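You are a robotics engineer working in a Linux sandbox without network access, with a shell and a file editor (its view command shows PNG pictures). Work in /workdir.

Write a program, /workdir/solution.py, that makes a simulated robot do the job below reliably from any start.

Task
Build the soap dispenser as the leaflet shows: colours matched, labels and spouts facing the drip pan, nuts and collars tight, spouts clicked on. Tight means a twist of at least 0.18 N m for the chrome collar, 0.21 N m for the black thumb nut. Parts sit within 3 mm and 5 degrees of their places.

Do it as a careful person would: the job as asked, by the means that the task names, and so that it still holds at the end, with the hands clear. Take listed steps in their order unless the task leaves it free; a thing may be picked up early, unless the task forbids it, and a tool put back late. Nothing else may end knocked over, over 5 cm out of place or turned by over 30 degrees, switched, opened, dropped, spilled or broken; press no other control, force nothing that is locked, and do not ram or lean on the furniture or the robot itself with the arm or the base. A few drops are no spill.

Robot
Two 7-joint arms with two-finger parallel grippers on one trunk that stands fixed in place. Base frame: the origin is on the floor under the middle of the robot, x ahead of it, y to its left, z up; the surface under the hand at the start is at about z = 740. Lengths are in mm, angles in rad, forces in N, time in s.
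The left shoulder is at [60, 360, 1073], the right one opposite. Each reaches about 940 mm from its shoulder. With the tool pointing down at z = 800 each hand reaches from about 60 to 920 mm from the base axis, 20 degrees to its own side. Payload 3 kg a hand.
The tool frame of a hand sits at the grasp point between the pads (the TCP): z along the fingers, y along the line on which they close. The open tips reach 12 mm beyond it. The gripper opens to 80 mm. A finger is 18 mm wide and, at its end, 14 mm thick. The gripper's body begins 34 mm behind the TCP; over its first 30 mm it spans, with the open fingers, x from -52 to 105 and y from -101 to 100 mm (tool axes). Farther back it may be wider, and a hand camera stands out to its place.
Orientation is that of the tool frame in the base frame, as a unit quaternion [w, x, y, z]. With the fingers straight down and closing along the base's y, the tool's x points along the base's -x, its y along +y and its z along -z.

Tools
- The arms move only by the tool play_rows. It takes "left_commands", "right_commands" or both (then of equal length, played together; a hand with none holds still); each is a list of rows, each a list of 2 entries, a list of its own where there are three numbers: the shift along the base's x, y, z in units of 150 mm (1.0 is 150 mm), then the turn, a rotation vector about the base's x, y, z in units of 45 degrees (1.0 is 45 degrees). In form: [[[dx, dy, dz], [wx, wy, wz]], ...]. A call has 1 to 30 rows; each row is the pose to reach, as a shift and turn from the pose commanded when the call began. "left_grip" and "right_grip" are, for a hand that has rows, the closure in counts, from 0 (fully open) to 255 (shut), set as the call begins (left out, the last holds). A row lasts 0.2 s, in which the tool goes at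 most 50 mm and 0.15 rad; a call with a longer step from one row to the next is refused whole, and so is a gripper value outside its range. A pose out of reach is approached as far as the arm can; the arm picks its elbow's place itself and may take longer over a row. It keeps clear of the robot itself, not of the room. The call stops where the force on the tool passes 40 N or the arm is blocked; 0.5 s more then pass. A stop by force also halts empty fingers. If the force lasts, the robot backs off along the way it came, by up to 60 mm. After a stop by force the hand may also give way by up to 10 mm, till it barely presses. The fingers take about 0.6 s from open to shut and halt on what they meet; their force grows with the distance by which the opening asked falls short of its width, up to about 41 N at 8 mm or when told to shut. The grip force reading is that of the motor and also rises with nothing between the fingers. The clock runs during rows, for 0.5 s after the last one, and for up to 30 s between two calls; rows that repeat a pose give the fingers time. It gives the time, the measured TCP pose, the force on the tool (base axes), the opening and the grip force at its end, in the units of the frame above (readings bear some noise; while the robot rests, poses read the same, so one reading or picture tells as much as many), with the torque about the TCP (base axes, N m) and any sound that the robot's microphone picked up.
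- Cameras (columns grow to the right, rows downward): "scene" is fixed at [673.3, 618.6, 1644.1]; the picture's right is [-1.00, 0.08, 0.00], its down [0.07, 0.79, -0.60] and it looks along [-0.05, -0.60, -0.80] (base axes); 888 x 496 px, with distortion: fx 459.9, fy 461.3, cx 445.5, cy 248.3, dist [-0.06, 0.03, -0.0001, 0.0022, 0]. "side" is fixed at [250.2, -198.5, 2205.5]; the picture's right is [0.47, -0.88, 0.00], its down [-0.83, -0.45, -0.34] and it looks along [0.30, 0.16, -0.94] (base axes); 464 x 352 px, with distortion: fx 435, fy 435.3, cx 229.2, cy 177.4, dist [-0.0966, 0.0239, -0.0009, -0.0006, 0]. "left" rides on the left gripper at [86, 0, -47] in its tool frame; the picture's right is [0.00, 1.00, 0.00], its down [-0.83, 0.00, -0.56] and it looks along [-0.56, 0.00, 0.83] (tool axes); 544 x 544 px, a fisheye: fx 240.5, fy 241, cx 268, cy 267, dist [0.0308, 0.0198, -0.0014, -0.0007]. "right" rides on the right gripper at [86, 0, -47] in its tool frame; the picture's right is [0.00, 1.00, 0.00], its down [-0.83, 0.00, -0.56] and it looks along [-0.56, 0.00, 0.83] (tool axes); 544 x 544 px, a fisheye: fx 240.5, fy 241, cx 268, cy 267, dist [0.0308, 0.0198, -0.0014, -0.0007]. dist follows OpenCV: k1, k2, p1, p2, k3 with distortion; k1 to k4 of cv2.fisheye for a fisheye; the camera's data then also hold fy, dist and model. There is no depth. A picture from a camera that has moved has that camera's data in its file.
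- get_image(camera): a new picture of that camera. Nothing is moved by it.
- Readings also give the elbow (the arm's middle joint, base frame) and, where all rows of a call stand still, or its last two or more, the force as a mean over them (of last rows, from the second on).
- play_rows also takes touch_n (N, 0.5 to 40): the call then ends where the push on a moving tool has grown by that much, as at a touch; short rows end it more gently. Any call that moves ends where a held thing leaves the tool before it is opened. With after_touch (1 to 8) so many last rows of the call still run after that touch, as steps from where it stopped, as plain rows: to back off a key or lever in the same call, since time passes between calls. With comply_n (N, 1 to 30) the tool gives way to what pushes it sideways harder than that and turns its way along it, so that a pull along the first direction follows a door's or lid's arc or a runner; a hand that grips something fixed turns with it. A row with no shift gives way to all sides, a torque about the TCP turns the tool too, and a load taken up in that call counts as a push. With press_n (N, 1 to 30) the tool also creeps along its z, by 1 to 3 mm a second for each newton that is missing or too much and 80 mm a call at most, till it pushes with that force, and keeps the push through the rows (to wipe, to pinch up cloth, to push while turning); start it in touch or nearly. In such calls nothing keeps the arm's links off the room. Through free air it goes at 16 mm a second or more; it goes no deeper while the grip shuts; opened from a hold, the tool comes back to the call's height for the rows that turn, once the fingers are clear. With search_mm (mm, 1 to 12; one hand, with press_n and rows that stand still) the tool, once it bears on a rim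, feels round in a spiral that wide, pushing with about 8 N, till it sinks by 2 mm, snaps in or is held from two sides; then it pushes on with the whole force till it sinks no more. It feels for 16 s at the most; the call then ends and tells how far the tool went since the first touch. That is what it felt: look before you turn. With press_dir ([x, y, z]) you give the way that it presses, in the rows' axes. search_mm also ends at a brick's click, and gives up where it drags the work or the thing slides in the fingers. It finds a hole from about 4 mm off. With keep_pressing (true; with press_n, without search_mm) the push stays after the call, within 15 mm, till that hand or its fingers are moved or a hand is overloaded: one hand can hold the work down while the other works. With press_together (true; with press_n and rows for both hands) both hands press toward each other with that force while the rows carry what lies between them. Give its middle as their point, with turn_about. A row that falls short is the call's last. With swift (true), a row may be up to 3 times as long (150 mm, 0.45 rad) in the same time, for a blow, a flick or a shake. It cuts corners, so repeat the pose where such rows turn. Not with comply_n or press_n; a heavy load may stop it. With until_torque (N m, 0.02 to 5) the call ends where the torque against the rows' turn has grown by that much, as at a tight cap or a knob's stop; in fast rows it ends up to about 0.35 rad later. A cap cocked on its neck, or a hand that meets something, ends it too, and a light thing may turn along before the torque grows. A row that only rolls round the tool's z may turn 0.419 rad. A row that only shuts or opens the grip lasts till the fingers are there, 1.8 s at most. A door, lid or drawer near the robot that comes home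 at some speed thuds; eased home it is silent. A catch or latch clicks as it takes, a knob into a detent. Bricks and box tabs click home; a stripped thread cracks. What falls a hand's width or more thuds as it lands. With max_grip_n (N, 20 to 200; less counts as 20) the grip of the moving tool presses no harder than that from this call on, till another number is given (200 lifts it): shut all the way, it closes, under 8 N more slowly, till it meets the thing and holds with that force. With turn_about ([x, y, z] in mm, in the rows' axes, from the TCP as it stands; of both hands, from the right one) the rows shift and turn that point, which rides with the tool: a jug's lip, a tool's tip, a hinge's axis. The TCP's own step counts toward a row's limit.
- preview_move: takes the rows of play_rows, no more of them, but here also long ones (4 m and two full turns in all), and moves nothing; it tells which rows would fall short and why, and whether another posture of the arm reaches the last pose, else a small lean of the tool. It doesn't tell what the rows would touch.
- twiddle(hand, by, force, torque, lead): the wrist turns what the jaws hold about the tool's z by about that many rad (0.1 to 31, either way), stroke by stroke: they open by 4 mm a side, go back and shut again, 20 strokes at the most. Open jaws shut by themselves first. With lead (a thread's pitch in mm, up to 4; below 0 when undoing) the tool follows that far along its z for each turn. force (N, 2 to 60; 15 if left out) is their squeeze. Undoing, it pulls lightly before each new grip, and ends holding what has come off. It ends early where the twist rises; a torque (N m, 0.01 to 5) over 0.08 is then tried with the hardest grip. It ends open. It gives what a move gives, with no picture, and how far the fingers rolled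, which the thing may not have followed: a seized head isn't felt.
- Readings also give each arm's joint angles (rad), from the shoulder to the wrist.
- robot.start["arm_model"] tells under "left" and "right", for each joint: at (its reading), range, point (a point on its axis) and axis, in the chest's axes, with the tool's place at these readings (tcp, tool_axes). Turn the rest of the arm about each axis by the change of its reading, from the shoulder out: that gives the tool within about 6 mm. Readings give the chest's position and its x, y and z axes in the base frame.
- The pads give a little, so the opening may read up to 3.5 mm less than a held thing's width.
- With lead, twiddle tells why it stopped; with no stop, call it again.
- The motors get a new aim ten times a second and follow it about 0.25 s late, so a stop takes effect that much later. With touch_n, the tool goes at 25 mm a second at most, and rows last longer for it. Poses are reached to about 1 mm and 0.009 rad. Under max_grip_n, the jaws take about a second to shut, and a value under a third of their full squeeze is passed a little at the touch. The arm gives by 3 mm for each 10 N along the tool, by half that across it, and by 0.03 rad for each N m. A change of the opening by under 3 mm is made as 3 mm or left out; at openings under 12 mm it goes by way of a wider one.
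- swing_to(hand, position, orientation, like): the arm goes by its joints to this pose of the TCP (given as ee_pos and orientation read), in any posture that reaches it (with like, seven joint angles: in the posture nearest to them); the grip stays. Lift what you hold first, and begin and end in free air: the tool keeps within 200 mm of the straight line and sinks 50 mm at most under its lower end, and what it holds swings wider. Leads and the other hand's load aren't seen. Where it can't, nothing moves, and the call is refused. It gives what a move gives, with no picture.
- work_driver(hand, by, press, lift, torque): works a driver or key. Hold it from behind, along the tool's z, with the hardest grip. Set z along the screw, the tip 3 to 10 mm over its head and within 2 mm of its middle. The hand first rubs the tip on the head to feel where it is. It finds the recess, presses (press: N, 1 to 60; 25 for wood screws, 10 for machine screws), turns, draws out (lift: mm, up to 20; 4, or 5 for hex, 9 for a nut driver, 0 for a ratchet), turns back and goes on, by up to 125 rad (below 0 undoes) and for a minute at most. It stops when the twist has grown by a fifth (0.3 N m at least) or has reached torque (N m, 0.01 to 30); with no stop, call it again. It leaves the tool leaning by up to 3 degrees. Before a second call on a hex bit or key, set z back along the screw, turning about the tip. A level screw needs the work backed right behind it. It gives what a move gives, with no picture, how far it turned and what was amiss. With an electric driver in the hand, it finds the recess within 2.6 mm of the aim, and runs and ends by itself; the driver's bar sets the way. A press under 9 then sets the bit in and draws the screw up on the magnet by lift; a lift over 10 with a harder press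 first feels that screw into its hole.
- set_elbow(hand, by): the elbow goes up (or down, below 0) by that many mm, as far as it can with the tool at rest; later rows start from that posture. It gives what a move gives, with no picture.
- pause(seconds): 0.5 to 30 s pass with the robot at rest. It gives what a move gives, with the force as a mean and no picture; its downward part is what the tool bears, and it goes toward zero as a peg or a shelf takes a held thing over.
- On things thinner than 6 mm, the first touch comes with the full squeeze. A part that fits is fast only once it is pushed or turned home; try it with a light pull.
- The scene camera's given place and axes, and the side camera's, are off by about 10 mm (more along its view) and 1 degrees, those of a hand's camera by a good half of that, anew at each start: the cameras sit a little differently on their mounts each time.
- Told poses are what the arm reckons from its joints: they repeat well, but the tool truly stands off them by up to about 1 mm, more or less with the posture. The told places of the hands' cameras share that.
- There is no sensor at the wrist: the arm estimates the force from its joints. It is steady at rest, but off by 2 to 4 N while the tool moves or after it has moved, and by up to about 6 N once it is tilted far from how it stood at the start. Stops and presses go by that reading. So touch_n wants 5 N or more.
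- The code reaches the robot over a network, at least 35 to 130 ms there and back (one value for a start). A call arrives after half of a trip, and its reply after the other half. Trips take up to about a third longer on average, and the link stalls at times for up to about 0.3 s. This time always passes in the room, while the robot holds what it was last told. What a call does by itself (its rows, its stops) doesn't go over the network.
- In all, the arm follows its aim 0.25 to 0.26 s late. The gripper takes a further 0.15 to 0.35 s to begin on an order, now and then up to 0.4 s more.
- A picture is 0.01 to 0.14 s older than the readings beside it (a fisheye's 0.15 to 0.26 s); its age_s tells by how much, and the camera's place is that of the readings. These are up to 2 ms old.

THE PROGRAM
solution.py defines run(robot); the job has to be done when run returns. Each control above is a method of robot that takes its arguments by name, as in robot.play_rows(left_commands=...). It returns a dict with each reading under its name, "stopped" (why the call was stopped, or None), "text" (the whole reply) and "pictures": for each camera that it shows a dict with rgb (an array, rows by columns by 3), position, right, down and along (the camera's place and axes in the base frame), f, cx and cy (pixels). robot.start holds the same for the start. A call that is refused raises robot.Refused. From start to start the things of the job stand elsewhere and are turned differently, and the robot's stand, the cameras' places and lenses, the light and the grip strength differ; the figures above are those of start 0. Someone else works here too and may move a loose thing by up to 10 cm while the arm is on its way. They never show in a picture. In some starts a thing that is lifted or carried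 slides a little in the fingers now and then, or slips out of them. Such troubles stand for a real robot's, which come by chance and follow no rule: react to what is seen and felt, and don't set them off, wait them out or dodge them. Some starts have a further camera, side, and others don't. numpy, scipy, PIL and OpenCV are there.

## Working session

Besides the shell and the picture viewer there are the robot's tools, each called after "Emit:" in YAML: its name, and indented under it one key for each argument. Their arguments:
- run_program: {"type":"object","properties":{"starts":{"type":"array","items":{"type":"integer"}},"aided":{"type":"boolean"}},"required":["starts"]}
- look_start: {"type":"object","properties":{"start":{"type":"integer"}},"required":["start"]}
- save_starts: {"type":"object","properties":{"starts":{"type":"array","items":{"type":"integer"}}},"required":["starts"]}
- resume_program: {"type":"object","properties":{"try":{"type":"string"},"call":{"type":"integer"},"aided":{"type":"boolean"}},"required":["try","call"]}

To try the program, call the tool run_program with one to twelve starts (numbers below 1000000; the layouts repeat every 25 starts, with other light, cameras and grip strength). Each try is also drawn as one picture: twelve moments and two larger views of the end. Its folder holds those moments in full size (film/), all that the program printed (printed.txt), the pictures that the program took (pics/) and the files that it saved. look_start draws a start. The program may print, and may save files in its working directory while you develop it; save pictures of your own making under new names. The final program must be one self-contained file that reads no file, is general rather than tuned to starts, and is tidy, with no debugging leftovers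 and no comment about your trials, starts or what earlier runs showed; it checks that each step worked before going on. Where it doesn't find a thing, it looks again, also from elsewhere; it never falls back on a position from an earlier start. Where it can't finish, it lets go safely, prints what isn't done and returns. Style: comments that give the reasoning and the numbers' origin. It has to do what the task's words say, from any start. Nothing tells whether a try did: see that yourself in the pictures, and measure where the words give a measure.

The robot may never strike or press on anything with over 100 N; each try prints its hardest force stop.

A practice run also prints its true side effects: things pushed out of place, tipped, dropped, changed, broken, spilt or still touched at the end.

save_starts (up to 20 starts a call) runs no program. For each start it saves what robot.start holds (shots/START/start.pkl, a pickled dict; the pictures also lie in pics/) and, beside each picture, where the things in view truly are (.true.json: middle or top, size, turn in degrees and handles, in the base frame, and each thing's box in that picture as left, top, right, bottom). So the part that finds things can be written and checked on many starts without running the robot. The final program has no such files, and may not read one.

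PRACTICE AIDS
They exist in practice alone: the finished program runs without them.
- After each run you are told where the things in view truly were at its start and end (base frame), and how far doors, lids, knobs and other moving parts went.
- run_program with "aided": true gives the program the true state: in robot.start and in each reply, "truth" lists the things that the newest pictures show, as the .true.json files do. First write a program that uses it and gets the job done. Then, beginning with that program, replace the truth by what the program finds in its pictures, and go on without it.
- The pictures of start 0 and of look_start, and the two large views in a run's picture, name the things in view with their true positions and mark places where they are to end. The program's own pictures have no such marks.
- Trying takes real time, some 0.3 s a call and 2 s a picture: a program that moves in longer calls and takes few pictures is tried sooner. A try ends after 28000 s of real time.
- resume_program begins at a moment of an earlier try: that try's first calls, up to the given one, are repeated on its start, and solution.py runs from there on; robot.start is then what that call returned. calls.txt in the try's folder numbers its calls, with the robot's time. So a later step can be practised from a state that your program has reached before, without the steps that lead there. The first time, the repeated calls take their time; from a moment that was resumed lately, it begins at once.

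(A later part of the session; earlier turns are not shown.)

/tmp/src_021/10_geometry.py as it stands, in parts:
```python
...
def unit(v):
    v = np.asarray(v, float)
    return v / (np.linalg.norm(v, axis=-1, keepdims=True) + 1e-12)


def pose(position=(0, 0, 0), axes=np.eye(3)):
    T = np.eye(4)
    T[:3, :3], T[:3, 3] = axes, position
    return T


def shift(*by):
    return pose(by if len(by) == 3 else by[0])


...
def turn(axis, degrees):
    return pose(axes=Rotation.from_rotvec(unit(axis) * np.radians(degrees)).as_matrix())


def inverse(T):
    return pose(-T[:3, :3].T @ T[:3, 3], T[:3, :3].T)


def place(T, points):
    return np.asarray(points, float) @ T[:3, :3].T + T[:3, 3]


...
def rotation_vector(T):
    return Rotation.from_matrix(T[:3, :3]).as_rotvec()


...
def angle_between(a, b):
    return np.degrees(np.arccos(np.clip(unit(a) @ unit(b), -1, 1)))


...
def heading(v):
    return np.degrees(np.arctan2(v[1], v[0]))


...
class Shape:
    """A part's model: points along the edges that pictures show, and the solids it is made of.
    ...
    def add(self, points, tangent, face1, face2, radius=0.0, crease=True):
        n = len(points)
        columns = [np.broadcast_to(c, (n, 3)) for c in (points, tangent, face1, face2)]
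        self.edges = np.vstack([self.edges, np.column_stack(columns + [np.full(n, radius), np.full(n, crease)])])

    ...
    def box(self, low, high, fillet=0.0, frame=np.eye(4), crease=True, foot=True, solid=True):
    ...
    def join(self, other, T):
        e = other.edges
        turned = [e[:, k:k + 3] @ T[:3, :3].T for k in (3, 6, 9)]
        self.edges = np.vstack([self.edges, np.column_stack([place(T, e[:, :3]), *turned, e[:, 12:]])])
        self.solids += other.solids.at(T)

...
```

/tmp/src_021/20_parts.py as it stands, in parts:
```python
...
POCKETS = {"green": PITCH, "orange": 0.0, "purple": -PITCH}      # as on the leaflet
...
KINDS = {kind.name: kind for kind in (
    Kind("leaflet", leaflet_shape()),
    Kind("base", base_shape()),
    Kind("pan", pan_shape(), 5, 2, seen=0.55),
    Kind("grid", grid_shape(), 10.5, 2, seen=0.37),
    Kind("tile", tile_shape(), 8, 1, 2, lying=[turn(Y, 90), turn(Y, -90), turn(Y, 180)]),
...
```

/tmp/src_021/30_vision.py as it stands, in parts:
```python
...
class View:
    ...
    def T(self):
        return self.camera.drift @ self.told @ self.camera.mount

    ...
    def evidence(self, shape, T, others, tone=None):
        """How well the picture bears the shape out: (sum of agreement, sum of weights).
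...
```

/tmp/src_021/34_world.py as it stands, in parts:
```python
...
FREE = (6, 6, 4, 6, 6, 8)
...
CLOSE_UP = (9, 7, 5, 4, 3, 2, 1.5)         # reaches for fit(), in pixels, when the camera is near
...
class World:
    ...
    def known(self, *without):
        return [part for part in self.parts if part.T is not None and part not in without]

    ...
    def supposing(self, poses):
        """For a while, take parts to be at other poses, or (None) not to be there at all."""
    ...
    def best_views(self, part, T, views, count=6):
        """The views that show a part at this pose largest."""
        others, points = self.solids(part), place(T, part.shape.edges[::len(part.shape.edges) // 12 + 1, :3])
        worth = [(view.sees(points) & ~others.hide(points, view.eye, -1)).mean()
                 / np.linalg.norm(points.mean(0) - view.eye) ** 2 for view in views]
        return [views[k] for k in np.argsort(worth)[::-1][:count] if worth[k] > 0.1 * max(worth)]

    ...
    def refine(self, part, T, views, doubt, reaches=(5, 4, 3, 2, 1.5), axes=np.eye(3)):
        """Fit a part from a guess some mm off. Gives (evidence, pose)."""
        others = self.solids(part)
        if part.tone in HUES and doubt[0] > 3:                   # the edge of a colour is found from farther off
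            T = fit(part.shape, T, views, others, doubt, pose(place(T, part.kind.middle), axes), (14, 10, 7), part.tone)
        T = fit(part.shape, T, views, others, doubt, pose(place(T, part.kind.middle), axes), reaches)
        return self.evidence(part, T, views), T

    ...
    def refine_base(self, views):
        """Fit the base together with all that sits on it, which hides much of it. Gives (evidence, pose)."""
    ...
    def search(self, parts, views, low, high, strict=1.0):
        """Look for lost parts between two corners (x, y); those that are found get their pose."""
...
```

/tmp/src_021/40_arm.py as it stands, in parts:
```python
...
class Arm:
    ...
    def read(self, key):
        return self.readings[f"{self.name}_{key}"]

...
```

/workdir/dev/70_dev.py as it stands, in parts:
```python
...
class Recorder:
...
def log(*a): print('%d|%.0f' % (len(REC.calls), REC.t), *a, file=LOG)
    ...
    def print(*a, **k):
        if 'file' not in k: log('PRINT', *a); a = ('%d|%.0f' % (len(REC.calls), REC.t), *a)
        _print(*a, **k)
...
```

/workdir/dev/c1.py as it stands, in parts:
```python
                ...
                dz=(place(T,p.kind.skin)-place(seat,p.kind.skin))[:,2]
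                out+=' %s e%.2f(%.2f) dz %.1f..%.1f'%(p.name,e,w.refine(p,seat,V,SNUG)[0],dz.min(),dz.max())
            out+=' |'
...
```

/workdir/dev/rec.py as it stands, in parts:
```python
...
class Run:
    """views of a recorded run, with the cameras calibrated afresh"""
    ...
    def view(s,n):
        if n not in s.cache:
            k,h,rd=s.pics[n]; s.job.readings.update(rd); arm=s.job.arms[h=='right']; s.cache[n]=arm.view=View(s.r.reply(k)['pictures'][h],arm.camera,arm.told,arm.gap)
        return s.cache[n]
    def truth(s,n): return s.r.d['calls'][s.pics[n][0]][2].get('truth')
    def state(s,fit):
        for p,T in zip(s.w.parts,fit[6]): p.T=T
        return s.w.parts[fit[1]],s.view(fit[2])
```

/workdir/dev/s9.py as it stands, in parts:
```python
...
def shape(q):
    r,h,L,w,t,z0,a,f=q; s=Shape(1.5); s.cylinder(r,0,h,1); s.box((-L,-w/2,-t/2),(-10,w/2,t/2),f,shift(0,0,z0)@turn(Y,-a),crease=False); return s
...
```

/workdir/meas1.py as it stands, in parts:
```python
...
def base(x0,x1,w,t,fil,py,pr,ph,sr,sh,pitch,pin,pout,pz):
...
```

```bash
cd /workdir && sed -i "s/dz %.1f..%.1f'%(p.name,e,w.refine(p,seat,V,SNUG)\[0\],dz.min(),dz.max())/%.1f [%s]'%(p.name,e,w.refine(p,seat,V,SNUG)[0],dz.mean(),','.join('%.1f'%x for x in place(inverse(seat)@T,np.array([(0,-90,8),(0,90,8)]))[:,2]-8))/" dev/c1.py; (python dev/c1.py 021_start{18,15,22,8} > /tmp/a1 & python dev/c1.py 021_start{11,14,24,21,0} > /tmp/a2; wait; cat /tmp/a1 /tmp/a2 | uniq)
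```

```text
start18 27  pan e0.81(0.77) 3.6 [1.1,6.1] | pan e0.78(0.74) 3.4 [0.8,6.0] |
start18 34  pan e0.79(0.76) 2.8 [0.6,4.9] | pan e0.77(0.70) 3.9 [1.0,6.9] |
start18 76  pan e0.79(0.73) 3.9 [1.5,6.3] | pan e0.77(0.70) 3.8 [1.4,6.2] |
start15 63  pan e0.86(0.83) 0.0 [1.1,-1.1] grid e0.72(0.69) 3.4 [3.5,3.3] | pan e0.84(0.83) -0.7 [0.2,-1.5] grid e0.69(0.66) 2.5 [0.7,4.3] |
start15 77  pan e0.88(0.88) 0.3 [-0.2,0.7] grid e0.70(0.63) 4.2 [7.1,1.2] | pan e0.77(0.76) 0.6 [0.2,1.1] grid e0.65(0.55) 1.8 [3.1,0.6] |
start15 160  pan e0.87(0.87) 0.7 [0.5,0.9] grid e0.66(0.58) 4.3 [8.8,-0.2] | pan e0.85(0.89) -1.4 [-1.3,-1.5] grid e0.66(0.60) 3.1 [6.8,-0.7] |
start22 34  pan e0.91(0.89) 2.4 [2.9,1.9] grid e0.61(0.53) 5.5 [8.7,2.2] | pan e0.91(0.88) 2.1 [2.9,1.2] grid e0.58(0.51) 3.9 [7.0,0.7] |
start22 114  pan e0.92(0.91) 0.7 [0.5,0.8] grid e0.69(0.69) -0.1 [-0.3,0.1] | pan e0.92(0.91) 1.0 [0.8,1.2] grid e0.68(0.68) -0.4 [-0.5,-0.2] |
start8 126  pan e0.93(0.93) 1.2 [1.1,1.3] grid e0.70(0.69) 0.1 [-0.4,0.5] | pan e0.93(0.92) 1.1 [1.1,1.1] grid e0.67(0.66) -0.2 [-0.2,-0.1] |
start11 91  pan e0.94(0.94) 1.5 [1.8,1.3] grid e0.70(0.71) 0.2 [0.5,-0.0] | pan e0.95(0.94) 1.4 [1.9,1.0] grid e0.69(0.70) 0.4 [1.0,-0.3] |
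start11 125  pan e0.93(0.93) 1.1 [0.5,1.7] grid e0.58(0.58) -0.4 [-0.1,-0.7] | pan e0.93(0.93) 0.9 [0.5,1.4] grid e0.61(0.61) -0.5 [-1.0,-0.0] |
start11 135  pan e0.92(0.92) 1.1 [1.3,0.9] grid e0.67(0.66) 0.6 [0.7,0.4] | pan e0.92(0.92) 1.2 [1.3,1.1] grid e0.65(0.66) 1.1 [1.5,0.7] |
start14 47  pan e0.89(0.89) 0.7 [0.2,1.2] grid e0.59(0.59) -0.2 [-0.7,0.2] | pan e0.85(0.85) -0.2 [0.3,-0.7] grid e0.61(0.61) -1.5 [-0.1,-2.9] |
start14 64  pan e0.91(0.90) 1.0 [0.9,1.1] grid e0.71(0.71) 0.3 [0.3,0.4] | pan e0.93(0.93) 0.7 [0.7,0.7] grid e0.70(0.70) -0.2 [-0.2,-0.1] |
start14 131  pan e0.92(0.92) 0.9 [1.0,0.8] grid e0.66(0.67) 0.1 [0.0,0.1] | pan e0.93(0.93) 0.6 [0.3,0.9] grid e0.68(0.68) -0.5 [-0.6,-0.3] |
start24 54  pan e0.80(0.80) 1.2 [1.1,1.2] grid e0.70(0.69) 1.5 [-0.4,3.4] | pan e0.80(0.71) 1.3 [1.4,1.2] grid e0.72(0.72) -0.0 [-0.4,0.3] |
start24 116  pan e0.93(0.93) 0.9 [1.1,0.7] grid e0.68(0.68) 1.4 [4.5,-1.7] | pan e0.92(0.93) 1.7 [2.8,0.7] grid e0.68(0.67) 2.2 [3.5,1.0] |
start21 41  pan e0.88(0.88) 0.9 [1.1,0.8] grid e0.73(0.73) 0.0 [-0.3,0.3] | pan e0.91(0.91) 0.9 [1.0,0.7] grid e0.73(0.73) -0.0 [-0.3,0.3] |
start21 49  pan e0.88(0.88) 0.7 [1.0,0.5] grid e0.73(0.73) -0.1 [-0.1,-0.0] | pan e0.93(0.93) 1.7 [1.7,1.7] grid e0.73(0.73) -0.2 [0.2,-0.6] |
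start21 102  pan e0.86(0.87) 0.6 [1.0,0.2] grid e0.74(0.75) 0.7 [1.3,0.1] | pan e0.82(0.83) 0.2 [0.4,-0.0] grid e0.73(0.74) 1.9 [3.2,0.5] |
start0 64  pan e0.93(0.93) 0.8 [0.7,0.9] grid e0.54(0.54) 2.6 [1.9,3.4] | pan e0.93(0.82) 0.8 [0.5,1.2] grid e0.58(0.55) 2.6 [1.2,4.0] |
```

```bash
cd /workdir && for r in 0 7 8 9 11 12 14 15 18 21 22 24; do echo "$r $(grep -m1 'fit approach pan' runs/021_start$r/log.txt | cut -d' ' -f6-12) || $(grep -m1 'fit <genexpr> pan' runs/021_start$r/log.txt | cut -d' ' -f6-12) || $(grep -m1 'base check_host' runs/021_start$r/log.txt | cut -d' ' -f5-9) $(grep -m1 'PLAN pan' runs/021_start$r/log.txt | cut -d' ' -f3)"; done; sed -n '/PLAN pan/,/PLAN grid/p' runs/021_start15/log.txt | cut -c1-170
```

```text
0 pan e0.93 d 0.0,0.6,0.0 r 0.0,-0.0,-0.0 tru || pan e0.81 d -0.1,0.0,0.9 r -0.0,-0.0,0.0 tru || check_host e0.66 d -0.7,0.1 r-0.75 pan
7 pan e0.93 d 0.2,0.3,0.1 r -0.0,-0.0,-0.1 tru || pan e0.95 d -0.1,0.3,1.1 r -0.1,-0.0,0.0 tru || check_host e0.86 d -0.2,1.6 r0.07 pan
8 pan e0.91 d 0.1,0.1,0.0 r -0.0,-0.0,-0.2 tru || pan e0.93 d 0.0,0.6,1.5 r -0.3,0.0,-0.0 tru || check_host e0.89 d -0.3,1.0 r-0.05 pan
9 pan e0.94 d 0.1,0.1,0.0 r 0.0,0.0,-0.1 tru || pan e0.95 d 0.1,0.0,0.5 r -0.1,-0.0,-0.1 tru || check_host e0.92 d -0.2,0.4 r-0.06 pan
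11 pan e0.83 d 0.0,0.3,-0.0 r 0.0,-0.0,-0.0 tru || pan e0.90 d -0.0,0.0,-1.7 r -0.1,-0.1,-0.1 tru || check_host e0.90 d -0.3,-0.5 r-0.20 pan
12 pan e0.85 d 0.6,-0.2,0.0 r 0.0,-0.0,-0.4 tru || pan e0.91 d -0.1,-0.5,0.9 r 0.0,-0.0,0.1 tru || check_host e0.76 d -0.2,1.0 r-0.17 pan
14 pan e0.93 d 0.0,0.1,0.1 r -0.0,-0.0,-0.0 tru || pan e0.86 d -0.1,-0.2,1.1 r 0.1,-0.0,-0.0 tru || check_host e0.84 d -0.4,0.8 r-0.14 pan
15 pan e0.91 d 0.5,0.9,-0.0 r 0.0,-0.0,-0.2 tru || pan e0.95 d -0.2,0.2,1.6 r 0.1,-0.0,0.1 tru || check_host e0.78 d -0.5,1.3 r0.09 pan
18 pan e0.89 d -0.0,0.1,0.0 r -0.0,0.0,-0.0 tru || pan e0.95 d -0.2,0.5,1.8 r -0.7,0.0,0.1 tru || check_host e0.79 d -1.0,3.3 r-0.61 pan
21 pan e0.93 d 0.1,0.2,0.1 r 0.0,-0.0,-0.0 tru || pan e0.85 d -0.1,0.1,0.6 r -0.3,-0.0,-0.0 tru || check_host e0.78 d -0.5,0.1 r-0.06 pan
22 pan e0.92 d 0.2,-0.1,0.0 r 0.0,0.0,-0.1 tru || pan e0.91 d 0.0,-0.5,1.3 r 0.2,0.0,-0.0 tru || check_host e0.78 d 0.1,0.3 r-0.17 pan
24 pan e0.86 d 0.0,-0.2,0.0 r 0.0,-0.0,0.0 tru || pan e0.85 d -0.1,-0.4,1.0 r -0.1,0.0,0.1 tru || check_host e0.87 d -0.4,0.5 r-0.03 pan
39|58 PLAN pan 620.2,-55.5,755.0 t0  left lean 0>0 w2/16 final cost 0.4
40|93     r travel 22 520.3,-579.3,1029.5 d 0.3,0.3,-0.5 a0.2 F 1.5,0.7,0.3 Mz0.02 j-0.447 q-0.5,-0.1,0.1,0.0 g79.9/0  
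41|99     l travel 23 597.3,-52.2,829.8 d -1.1,0.8,-0.4 a0.4 F 0.1,-0.8,-1.5 Mz0.11 j-0.778 q0.3,0.8,0.4,-0.4 g16.7/0  
42|99   fit approach pan e0.91 d 0.5,0.9,-0.0 r 0.0,-0.0,-0.2 tru 0.3,-0.4,0.0 pic 18
43|100     l line 1 599.6,-51.8,822.4 d 0.8,0.3,0.2 a0.4 F 0.8,-0.4,0.3 Mz0.24 j-0.799 q0.3,0.8,0.4,-0.4 g16.7/0  
44|103     l line 12 597.9,-52.8,765.4 d -0.9,-0.7,0.2 a0.1 F 0.0,-1.3,-0.8 Mz0.17 j-0.770 q0.3,0.9,0.4,-0.5 g16.7/0  
45|104     l grip 1 598.0,-52.6,765.6 d 0.1,0.2,0.2 a0.5 F -0.2,-2.3,0.3 Mz0.01 j-0.766 q0.3,0.9,0.4,-0.5 g2.2/30  
46|104     l line 1 598.4,-51.7,779.9 d 0.4,0.9,-0.7 a0.2 F 1.1,-0.7,-0.1 Mz-0.01 j-0.771 q0.3,0.9,0.4,-0.4 g2.2/29  
47|107     l travel 9 691.1,-111.6,801.0 d 0.2,-0.5,0.4 a0.5 F 1.4,-0.7,-0.9 Mz0.14 j-0.805 q0.5,1.2,0.4,-0.4 g2.2/29  
48|107   fit <genexpr> pan e0.95 d -0.2,0.2,1.6 r 0.1,-0.0,0.1 tru 0.0,-0.1,-1.0 pic 19
48|107   base check_host e0.78 d -0.5,1.3 r0.09 782.5,-109.2 pic 19
49|108     l line 1 691.2,-111.6,794.8 d 0.1,-0.3,-0.3 a0.3 F 2.0,0.1,0.2 Mz0.12 j-0.806 q0.5,1.2,0.4,-0.4 g2.2/29  
50|109     l line 3 690.6,-111.6,784.7 d -0.5,-0.3,0.6 a0.4 F -0.8,-0.5,-0.2 Mz0.25 j-0.799 q0.5,1.2,0.3,-0.4 g2.2/29  
51|111     l line 6 691.4,-111.6,782.3 d 0.3,-0.3,13.2 a0.4 F 0.7,-1.2,-0.1 Mz0.18 j-0.803 q0.5,1.3,0.3,-0.4 g2.2/28 4 (left hand): the force on the tool changed by as mu
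52|112     l line 5 691.0,-111.5,782.2 d -0.1,-0.2,13.1 a0.3 F 1.4,-1.6,-0.2 Mz0.13 j-0.801 q0.5,1.2,0.3,-0.4 g2.2/29 3 (left hand): the force on the tool changed by as m
53|113     l insert 1 691.0,-111.8,783.0 d -0.0,-0.3,-0.2 a0.6 F 1.7,-2.0,2.0 Mz-0.03 j-0.806 q0.5,1.3,0.3,-0.4 g2.2/29  
54|121     l feel 3 690.1,-108.6,777.1 d -0.9,3.2,-5.9 a1.1 F 0.5,-2.4,0.4 Mz0.18 j-0.808 q0.5,1.2,0.3,-0.4 g2.2/29 3 (left hand): it sank and bears again, or is held fro
55|122     l grip 1 690.1,-108.6,777.2 d -0.0,-0.0,0.1 a0.0 F 0.7,-2.5,-0.5 Mz0.16 j-0.808 q0.5,1.2,0.3,-0.4 g14.2/0  
56|124     l line 6 690.0,-108.9,842.4 d -0.1,-0.3,0.2 a0.0 F 1.5,-1.1,0.0 Mz0.03 j-0.806 q0.5,1.1,0.3,-0.4 g14.2/0  
57|124   fit <genexpr> pan e0.96 d -0.7,0.1,0.0 r 0.0,-0.0,-0.4 tru -0.3,2.4,-0.0 pic 20
57|124 PLAN grid 610.3,-440.1,758.0 t0  right lean 0>0 w4/16 final cost 0.5
```

```bash
cd /workdir && cat > dev/c2.py <<'E'
import sys,re; exec(open('/workdir/dev/rec.py').read())
data=[]
for name in sys.argv[1:]:
    R=Run(name); w=R.w; L=open(f'runs/{name}/log.txt').read().split('\n')
    m=[m for l in L if (m:=re.search(r'base (measure_hosts|confirm) .* pic (\d+)',l))][-1]; last=int(m[2])
    R.state([f for f in R.fits if f[2]<=last][-1])
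    for p in w.known(): p.placed=np.linalg.norm(place(inverse(w.base.T),p.T[:3,3])[:2]/(80,135),np.inf)<1
    V=[R.view(k) for k in range(last-3,last+1)]; w.base.T=w.refine_base(V)[1]
    f=[f for f in R.fits if f[0]=='approach' and R.w.parts[f[1]] is w.pan][0]
    data.append((w,V,w.base.T@shift(-70,0,0),[R.view(k) for k in range(6,f[2]+1)],f))
for r,hw,hl,h in((1,23.5,95,14),(0,23.5,95,14),(1,23.5,95,15),(0,23.5,95,14.5),(.5,23.7,95.2,14.3),(1,24,95.5,14)):
    s=Shape(4); s.box((-hw,-hl,0),(hw,hl,h),r,crease=False,solid=False); s.solids=KINDS['pan'].shape.solids; o=[]
    for w,V,seat,V0,f in data:
        w.pan.shape=s; e,T=w.refine(w.pan,seat,V,FREE); d=(T-seat)[:3,3]
        with w.supposing(dict(zip(w.parts,f[6]))):
            e0,T0=w.refine(w.pan,f[4],w.best_views(w.pan,f[4],V0),FREE)
        o.append([e,*d,e0,T0[2,3]-748])
    print(r,hw,hl,h,np.mean(o,0),np.std(o,0))
E
python dev/c2.py 021_start{8,11,14,22,21,0}
```

```text
1 23.5 95 14 [ 0.91  0.38 -0.37  0.98  0.89  0.21] [0.03 0.22 0.3  0.24 0.03 0.94]
0 23.5 95 14 [ 0.88  0.51 -0.41  0.43  0.86 -0.36] [0.04 0.19 0.42 0.38 0.03 0.8 ]
1 23.5 95 15 [ 0.9   0.19 -0.46 -0.1   0.89 -0.65] [0.04 0.6  0.36 0.43 0.03 0.79]
0 23.5 95 14.5 [ 0.88  0.5  -0.43 -0.08  0.87 -0.84] [0.04 0.19 0.46 0.39 0.04 0.69]
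0.5 23.7 95.2 14.3 [ 0.89  0.46 -0.39  0.13  0.87 -0.81] [0.04 0.19 0.33 0.37 0.04 0.77]
1 24 95.5 14 [ 0.89  0.16 -0.58 -0.19  0.87 -1.15] [0.04 0.68 0.44 0.49 0.05 0.86]
```

```bash
cd /workdir && for r in 14 15 24 22 7; do echo "== $r"; grep -E "PLAN .flask.*final|fit (approach|<genexpr>) .flask|PRINT.*flask|base (check_host|measure)" runs/021_start$r/log.txt | awk '/PLAN/{p=1} p' | grep -B3 -A4 -E "PLAN" | grep -v '^--' | head -16 | cut -c1-130; done
```

```text
== 14
210|439 PLAN gflask 635.3,50.8,803.5 t0  left lean 0>0 w48/64 final cost 1.0
214|449   fit approach gflask e0.46 d 1.6,0.4,-0.0 r -0.0,0.0,1.4 tru -0.9,-0.2,-0.5 pic 54
220|459   fit <genexpr> gflask e0.58 d -0.1,-0.7,2.0 r -0.7,-0.1,0.0 tru 0.7,1.5,-2.0 pic 55
220|459   base check_host e0.63 d -1.2,0.2 r-0.38 781.6,-60.0 pic 55
226|467   fit <genexpr> gflask e0.64 d 0.1,0.2,0.0 r -0.0,-0.0,-0.4 tru 0.1,-0.1,-0.5 pic 56
228|471 PLAN oflask 897.7,291.2,803.7 t0  left lean 14>14 w24/44 final cost 4.9
230|476   fit approach oflask e0.67 d -0.2,-0.2,0.2 r 0.0,-0.0,-2.2 tru 0.5,0.1,-0.9 pic 58
236|488   fit <genexpr> oflask e0.52 d -0.8,-0.5,0.4 r 0.1,-0.2,0.3 tru 0.8,0.4,-0.6 pic 59
236|488   base check_host e0.69 d -0.6,0.3 r-0.08 782.2,-59.8 pic 59
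278|538   fit <genexpr> oflask e0.25 d -0.0,0.0,0.5 r 4.0,3.8,-0.0 tru -3.3,3.4,-0.3 pic 60
290|557   base measure_hosts e0.63 d -0.5,0.4 r-0.05 782.3,-59.7 pic 64
290|557 PRINT orange flask: it does not go in
290|557 PLAN oflask 897.3,291.7,803.8 t0  left lean 21>21 w24/44 final cost 6.1
292|563   fit approach oflask e0.65 d -6.6,6.3,-0.1 r -0.0,-0.0,15.0 tru 1.3,0.0,-0.7 pic 65
298|578 PLAN oflask 891.8,297.4,803.9 t0  left lean 14>14 w24/44 final cost 4.6
300|586   fit approach oflask e0.65 d -0.1,0.0,0.2 r -0.0,0.1,0.3 tru 0.3,0.6,-1.0 pic 69
== 15
164|359 PLAN gflask 672.4,121.1,803.9 t0  right lean 0>0 w24/44 final cost 1.4
166|365   fit approach gflask e0.57 d 0.1,-0.5,0.3 r -0.0,-0.0,0.9 tru 0.4,0.4,-1.1 pic 44
172|376   fit <genexpr> gflask e0.47 d -0.0,0.9,-1.2 r -1.8,0.2,-0.0 tru 0.8,-0.9,0.5 pic 45
172|376   base check_host e0.62 d 0.0,-0.2 r0.04 783.0,-110.6 pic 45
191|399   fit <genexpr> gflask e0.76 d -0.7,0.6,0.0 r 0.0,-0.0,0.3 tru -0.2,-0.1,-0.5 pic 46
194|408 PLAN oflask 734.3,233.8,803.8 t0  left lean 21>21 w24/44 final cost 5.3
196|413   fit approach oflask e0.67 d -0.2,0.2,0.3 r -0.1,0.0,-1.2 tru 0.9,0.0,-1.1 pic 48
202|424   fit <genexpr> oflask e0.58 d 1.1,-0.4,0.9 r 1.5,2.4,0.0 tru 0.1,-0.4,-1.1 pic 49
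202|424   base check_host e0.62 d -0.9,0.7 r-0.19 782.1,-109.8 pic 49
208|433   fit <genexpr> oflask e0.60 d -1.3,0.5,-0.2 r -0.1,-0.1,-0.1 tru 0.3,0.0,-0.3 pic 50
210|438   fit approach pflask e0.53 d -1.0,-0.6,-0.1 r -0.0,-0.0,1.1 tru 0.8,0.9,-0.4 pic 51
216|449   fit <genexpr> pflask e0.34 d 0.6,-0.2,1.3 r 2.0,3.4,-0.0 tru -0.3,0.3,-1.5 pic 52
220|455 PLAN pflask 634.7,-95.3,803.5 t0  right lean 0>0 w48/64 final cost 0.3
223|465   fit approach pflask e0.62 d -0.8,0.5,-0.0 r -0.0,-0.0,-10.5 tru 1.1,-0.2,-0.5 pic 53
230|485 PLAN pflask 633.9,-95.8,803.7 t0  right lean 0>0 w48/64 final cost 0.4
234|499   fit approach pflask e0.53 d 0.1,0.2,0.1 r 0.0,-0.0,0.5 tru 1.0,0.6,-0.8 pic 57
== 24
143|272 PLAN gflask 705.2,310.0,803.8 t0  left lean 0>0 w48/64 final cost 0.4
146|280   fit approach gflask e0.57 d -0.0,-0.1,0.1 r -0.0,-0.0,-0.5 tru -0.2,0.1,-0.9 pic 39
152|292   fit <genexpr> gflask e0.54 d 0.1,-0.5,0.9 r 2.0,-0.2,-0.3 tru -0.6,1.1,-1.4 pic 40
152|292   base check_host e0.57 d -0.1,0.9 r0.17 783.6,-9.2 pic 40
158|300   fit <genexpr> gflask e0.62 d 0.2,-0.2,0.0 r -0.0,-0.1,-0.5 tru -0.9,0.2,-0.5 pic 41
160|304 PLAN oflask 853.3,345.2,803.8 t0  left lean 7>7 w24/44 final cost 2.5
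162|310   fit approach oflask e0.66 d -0.2,-0.0,0.2 r 0.0,-0.0,0.1 tru -0.2,-0.1,-1.0 pic 43
168|320   fit <genexpr> oflask e0.60 d 0.4,0.4,0.7 r 0.5,1.6,0.0 tru -0.6,-0.5,-1.0 pic 44
168|320   base check_host e0.66 d -0.3,0.6 r-0.03 783.4,-9.5 pic 44
174|329   fit <genexpr> oflask e0.66 d -0.0,0.1,-0.1 r 0.1,-0.2,-0.8 tru -0.7,-0.0,-0.4 pic 45
174|329 PLAN pflask 870.8,184.2,803.5 t0  left lean 21>21 w24/44 final cost 5.8
176|334   fit approach pflask e0.56 d -0.4,-0.3,0.0 r -0.1,-0.1,1.0 tru -0.4,0.1,-0.6 pic 46
182|345   fit <genexpr> pflask e0.44 d 0.7,0.3,1.1 r -0.0,4.6,-0.2 tru -1.4,-1.2,-1.1 pic 47
182|345   base check_host e0.66 d 0.1,0.8 r0.18 783.9,-9.3 pic 47
214|384   fit <genexpr> pflask e0.56 d 0.2,-0.2,-0.1 r -0.0,-0.1,0.1 tru -1.0,0.2,-0.4 pic 48
== 22
157|302 PLAN gflask 852.9,319.7,803.5 t0  left lean 0>0 w48/64 final cost 0.7
159|310   fit approach gflask e0.63 d 0.2,0.0,-0.0 r -0.1,-0.1,0.2 tru -0.1,0.3,-0.4 pic 44
165|321   fit <genexpr> gflask e0.47 d -0.1,0.1,1.0 r 0.8,-0.1,-0.1 tru -0.4,0.3,-1.4 pic 45
165|321   base check_host e0.69 d -0.5,0.3 r-0.30 782.5,40.0 pic 45
172|330   fit <genexpr> gflask e0.72 d 0.3,-0.2,-0.0 r -0.1,-0.1,-0.9 tru -0.3,0.5,-0.5 pic 46
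174|335 PLAN oflask 801.1,405.5,803.7 t0  left lean 0>0 w48/64 final cost 0.7
176|342   fit approach oflask e0.73 d -0.1,0.2,0.2 r 0.0,0.0,-0.9 tru -0.0,0.3,-0.8 pic 48
182|353   fit <genexpr> oflask e0.55 d -0.1,0.2,0.8 r 0.8,-0.0,-0.1 tru 0.0,-0.3,-0.4 pic 49
182|353   base check_host e0.65 d 0.3,0.3 r-0.03 783.2,40.0 pic 49
190|364   fit <genexpr> oflask e0.75 d 0.3,0.4,0.0 r -0.1,0.1,0.5 tru -0.3,-0.0,-0.5 pic 50
192|368 PLAN pflask 852.6,244.7,803.5 t0  left lean 7>7 w24/44 final cost 2.8
194|373   fit approach pflask e0.63 d 0.3,0.2,-0.1 r -0.0,-0.1,-0.9 tru 0.0,0.1,-0.4 pic 52
200|384   fit <genexpr> pflask e0.46 d 0.4,-0.3,0.5 r 1.0,1.8,-0.0 tru -0.3,0.6,-0.2 pic 53
200|384   base check_host e0.71 d -0.0,-0.1 r0.02 783.0,39.6 pic 53
222|412   fit <genexpr> pflask e0.61 d -0.1,0.3,-0.0 r -0.1,-0.1,-0.4 tru 0.1,0.0,-0.5 pic 54
== 7
130|242 PLAN gflask 767.9,214.1,803.7 t0  left lean 0>0 w48/64 final cost 0.4
133|252   fit approach gflask e0.66 d 0.1,-0.1,0.1 r -0.0,-0.1,0.5 tru 0.0,-0.0,-0.8 pic 37
139|264   fit <genexpr> gflask e0.61 d -0.1,-0.6,0.8 r 1.9,-0.2,0.0 tru -0.3,0.4,-1.5 pic 38
139|264   base check_host e0.72 d -0.8,0.3 r-0.34 782.1,-9.5 pic 38
145|272   fit <genexpr> gflask e0.73 d -0.0,0.0,0.0 r -0.1,-0.1,-0.1 tru 0.2,-0.2,-0.5 pic 39
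162|333   fit <genexpr> oflask e0.64 d 0.1,0.0,1.0 r -0.0,0.8,-0.1 tru -0.1,-0.0,0.6 pic 45
176|370   fit approach oflask e0.68 d -0.1,-0.0,0.0 r -0.0,0.0,-0.0 tru 0.1,-0.4,-0.0 pic 49
182|381   fit <genexpr> oflask e0.51 d -0.1,0.6,-1.3 r 2.1,0.0,0.0 tru -0.1,-1.0,1.8 pic 50
186|387 PLAN oflask 634.9,51.9,803.5 t0  right lean 0>0 w48/64 final cost 1.1
188|392   fit approach oflask e0.61 d 0.1,-3.0,-0.1 r 0.0,-0.0,-1.2 tru -0.0,0.1,-0.4 pic 51
195|411 PLAN oflask 635.3,49.2,803.6 t0  right lean 0>0 w48/64 final cost 1.1
199|426   fit approach oflask e0.67 d 0.1,0.0,0.2 r 0.1,0.0,0.5 tru -0.3,-0.2,-0.8 pic 55
205|436   fit <genexpr> oflask e0.51 d -0.1,0.1,0.3 r -1.5,0.2,-0.1 tru 0.8,-0.7,-0.5 pic 56
205|436   base check_host e0.68 d -0.4,-0.3 r-0.21 782.5,-10.1 pic 56
213|446   fit <genexpr> oflask e0.65 d -0.3,0.8,0.1 r 0.1,-0.0,-0.0 tru 0.4,-1.0,-0.5 pic 57
216|454 PLAN pflask 889.1,188.4,803.5 t0  left lean 21>21 w24/44 final cost 6.3
```

```bash
cd /workdir && cat > dev/c3.py <<'E'
import sys,re; exec(open('/workdir/dev/rec.py').read())
kindname=sys.argv[1]
for name in sys.argv[2:]:
    R=Run(name); w=R.w; seen=set()
    for f in R.fits:
        p=w.parts[f[1]]
        if f[0]=='<genexpr>' and p.kind.name==kindname and f[6][f[1]] is None and f[2] not in seen:
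            seen.add(f[2]); p,v=R.state(f); arm=R.job.arms[R.pics[f[2]][1]=='right']; T=f[3]
            if kindname=='spout': T=T@turn(Z,9)
            closing=arm.pose[:3,1]; axes=np.transpose([unit(np.cross(closing,Z)),closing,unit(np.cross(np.cross(closing,Z),closing))])
            tr=[t for t in R.truth(f[2]) if kindname in t['name'] and (p.tone not in POCKETS or p.tone in t['name'])]
            tr=min(tr,key=lambda t:np.linalg.norm(t['centre']-place(T,p.kind.middle))) if tr else None
            err=lambda S:'' if tr is None else ','.join('%.1f'%x for x in axes.T@(tr['centre']-place(S,p.kind.middle)))
            e0=w.evidence(p,T,[v]); e1,T1=w.refine(p,T,[v],(0.7,0.3,4,0.3,5,0.5),CLOSE_UP,axes)
            e2,T2=max((w.refine(p,T@turn(Z,a),[v],(0.7,0.3,4,0.3,5,2),CLOSE_UP,axes) for a in (-8,-4,0,4,8)),key=lambda r:r[0])
            rot=lambda S:','.join('%.1f'%x for x in axes.T@np.degrees(rotation_vector(S@inverse(T))))
            print(name[9:],f[2],'g%.0f l%.0f t%.0f'%(arm.gap,angle_between(arm.pose[:3,2],-Z),angle_between(T[:3,2],Z)),'e%.2f'%e0,err(T),'| e%.2f'%e1,rot(T1),' ',err(T1),'| e%.2f'%e2,rot(T2),'| yaw',tr and tr.get('turn'),'%.0f'%heading(T[:3,0]),flush=True)
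E
(python dev/c3.py flask 021_start{14,15,24} > /tmp/a1 & python dev/c3.py flask 021_start{22,8,11,0} > /tmp/a2; wait; cat /tmp/a1 /tmp/a2)
```

```text
14 30 g48 l0 t0 e0.23 0.5,-0.3,-0.5 | e0.52 0.0,1.7,0.1   -0.4,-0.2,-1.4 | e0.54 -0.1,1.8,-0.2 | yaw None 0
14 49 g48 l0 t0 e0.17 0.4,0.1,-0.9 | e0.27 0.0,0.8,0.0   -0.1,0.2,-1.4 | e0.40 -0.1,0.9,3.2 | yaw None 90
14 55 g48 l0 t0 e0.37 -0.8,0.6,0.0 | e0.58 0.1,-0.7,0.0   -1.5,0.7,-2.0 | e0.57 0.0,-0.4,-2.0 | yaw None 0
14 59 g23 l14 t0 e0.48 0.1,-0.1,-0.3 | e0.52 0.1,-0.2,0.3   0.8,0.4,-0.6 | e0.63 -0.1,1.7,9.5 | yaw None 0
14 60 g23 l14 t0 e0.13 -4.7,-0.1,0.1 | e0.25 0.0,5.5,-0.0   -4.7,-0.1,-0.3 | e0.65 0.0,4.1,9.5 | yaw None -47
14 70 g23 l14 t0 e0.60 -0.2,-0.2,-0.9 | e0.70 0.1,1.0,0.0   -0.3,0.3,-1.1 | e0.72 -0.0,0.9,1.1 | yaw None -0
14 73 g23 l28 t0 e0.38 -0.3,0.1,-0.2 | e0.50 0.1,2.6,-0.1   -0.8,0.1,-1.0 | e0.64 -0.2,1.3,2.5 | yaw None -0
15 45 g23 l0 t0 e0.40 -0.0,-0.7,-0.7 | e0.47 0.2,1.8,-0.0   -0.9,-0.8,0.5 | e0.55 0.0,2.0,3.0 | yaw None -0
15 49 g23 l21 t0 e0.46 1.4,-0.1,-0.2 | e0.58 0.1,2.8,-0.0   0.3,-0.3,-1.1 | e0.63 -0.0,1.6,-7.2 | yaw None -0
15 52 g23 l21 t0 e0.27 0.2,0.2,-0.2 | e0.34 0.0,3.9,-0.0   -0.4,0.1,-1.5 | e0.51 -0.2,2.5,-9.1 | yaw None -90
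15 58 g48 l0 t0 e0.46 0.3,0.6,-0.3 | e0.58 0.2,-0.8,-0.1   -0.8,0.5,0.1 | e0.57 0.2,-0.7,-0.6 | yaw None 0
15 59 g48 l1 t0 e0.31 -3.7,1.0,1.0 | e0.57 0.1,2.5,-0.1   -3.6,1.0,-0.1 | e0.63 0.1,2.6,-1.1 | yaw None -103
15 69 g23 l0 t0 e0.53 0.8,0.5,-0.2 | e0.58 -0.0,1.4,0.0   0.1,0.7,1.0 | e0.68 -0.0,0.0,6.0 | yaw None -0
24 40 g47 l1 t1 e0.40 -0.5,-0.4,-0.6 | e0.54 0.2,2.0,-0.3   -1.1,-0.6,-1.4 | e0.54 0.3,1.9,-0.3 | yaw None 0
24 44 g23 l7 t0 e0.59 -0.2,-0.2,-0.4 | e0.60 0.1,1.7,0.0   -0.5,-0.6,-1.0 | e0.64 0.0,2.2,3.8 | yaw None 0
24 47 g23 l21 t0 e0.32 -0.7,-0.9,-0.0 | e0.44 -0.0,4.6,-0.2   -1.4,-1.2,-1.1 | e0.47 -0.2,3.9,-2.3 | yaw None 0
22 45 g48 l0 t0 e0.43 -0.4,-0.5,-0.4 | e0.47 0.1,0.8,-0.1   -0.3,-0.4,-1.4 | e0.49 0.1,1.1,-1.0 | yaw None -0
22 49 g48 l0 t0 e0.54 0.0,-0.0,0.4 | e0.55 0.0,0.8,-0.1   0.3,0.0,-0.4 | e0.56 -0.0,0.9,-0.6 | yaw None -0
22 53 g23 l7 t0 e0.48 -0.0,0.3,0.3 | e0.46 0.0,2.1,-0.0   -0.5,0.3,-0.2 | e0.52 0.0,-0.8,-2.3 | yaw None -0
8 38 g23 l7 t0 e0.53 -0.8,-0.7,0.2 | e0.53 0.1,2.7,-0.2   -1.6,-0.9,0.3 | e0.58 -0.0,1.4,-2.8 | yaw None 0
8 41 g23 l15 t0 e0.50 -0.1,-0.4,-0.4 | e0.62 -0.1,1.3,-0.0   -0.6,-0.7,-0.4 | e0.63 0.2,2.3,2.6 | yaw None -0
8 44 g23 l28 t0 e0.40 -1.2,-0.3,-0.0 | e0.53 -0.1,2.4,0.1   -1.1,-0.3,-0.8 | e0.56 -0.2,2.5,-6.6 | yaw None 0
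11 47 g23 l7 t0 e0.56 -0.2,-0.7,-0.2 | e0.67 -0.1,2.6,0.1   -0.9,-1.2,-0.3 | e0.67 -0.2,2.6,0.1 | yaw None 0
11 50 g23 l14 t0 e0.44 1.2,-0.8,0.1 | e0.46 0.0,0.3,-0.1   0.9,-0.7,-0.2 | e0.51 0.0,0.2,-7.2 | yaw None -0
11 53 g23 l14 t0 e0.21 -0.6,-0.4,-0.1 | e0.27 0.1,2.0,-0.0   -1.2,-0.6,-0.6 | e0.31 -0.3,2.5,-6.6 | yaw None -90
11 55 g47 l0 t0 e0.41 -0.8,-0.4,0.1 | e0.54 -0.0,0.3,-0.1   -1.4,-0.6,-1.6 | e0.54 0.1,-0.5,1.3 | yaw None 0
0 38 g47 l0 t0 e0.48 1.2,0.2,-0.2 | e0.51 -0.2,0.1,0.1   1.3,0.3,-0.3 | e0.53 -0.3,-0.1,-1.6 | yaw None 0
0 42 g23 l14 t0 e0.43 0.2,-1.0,0.0 | e0.68 -0.1,2.0,0.2   -1.0,-0.8,0.3 | e0.68 -0.2,2.1,-0.2 | yaw None -0
0 45 g47 l0 t0 e0.24 0.3,0.1,-0.3 | e0.32 -0.0,1.5,-0.0   0.2,0.0,-1.5 | e0.36 -0.1,1.5,-1.1 | yaw None -90
0 47 g47 l0 t0 e0.37 0.2,0.2,-0.6 | e0.47 0.1,1.4,-0.1   -0.1,0.2,-2.1 | e0.48 -0.1,1.5,-2.4 | yaw None 0
```

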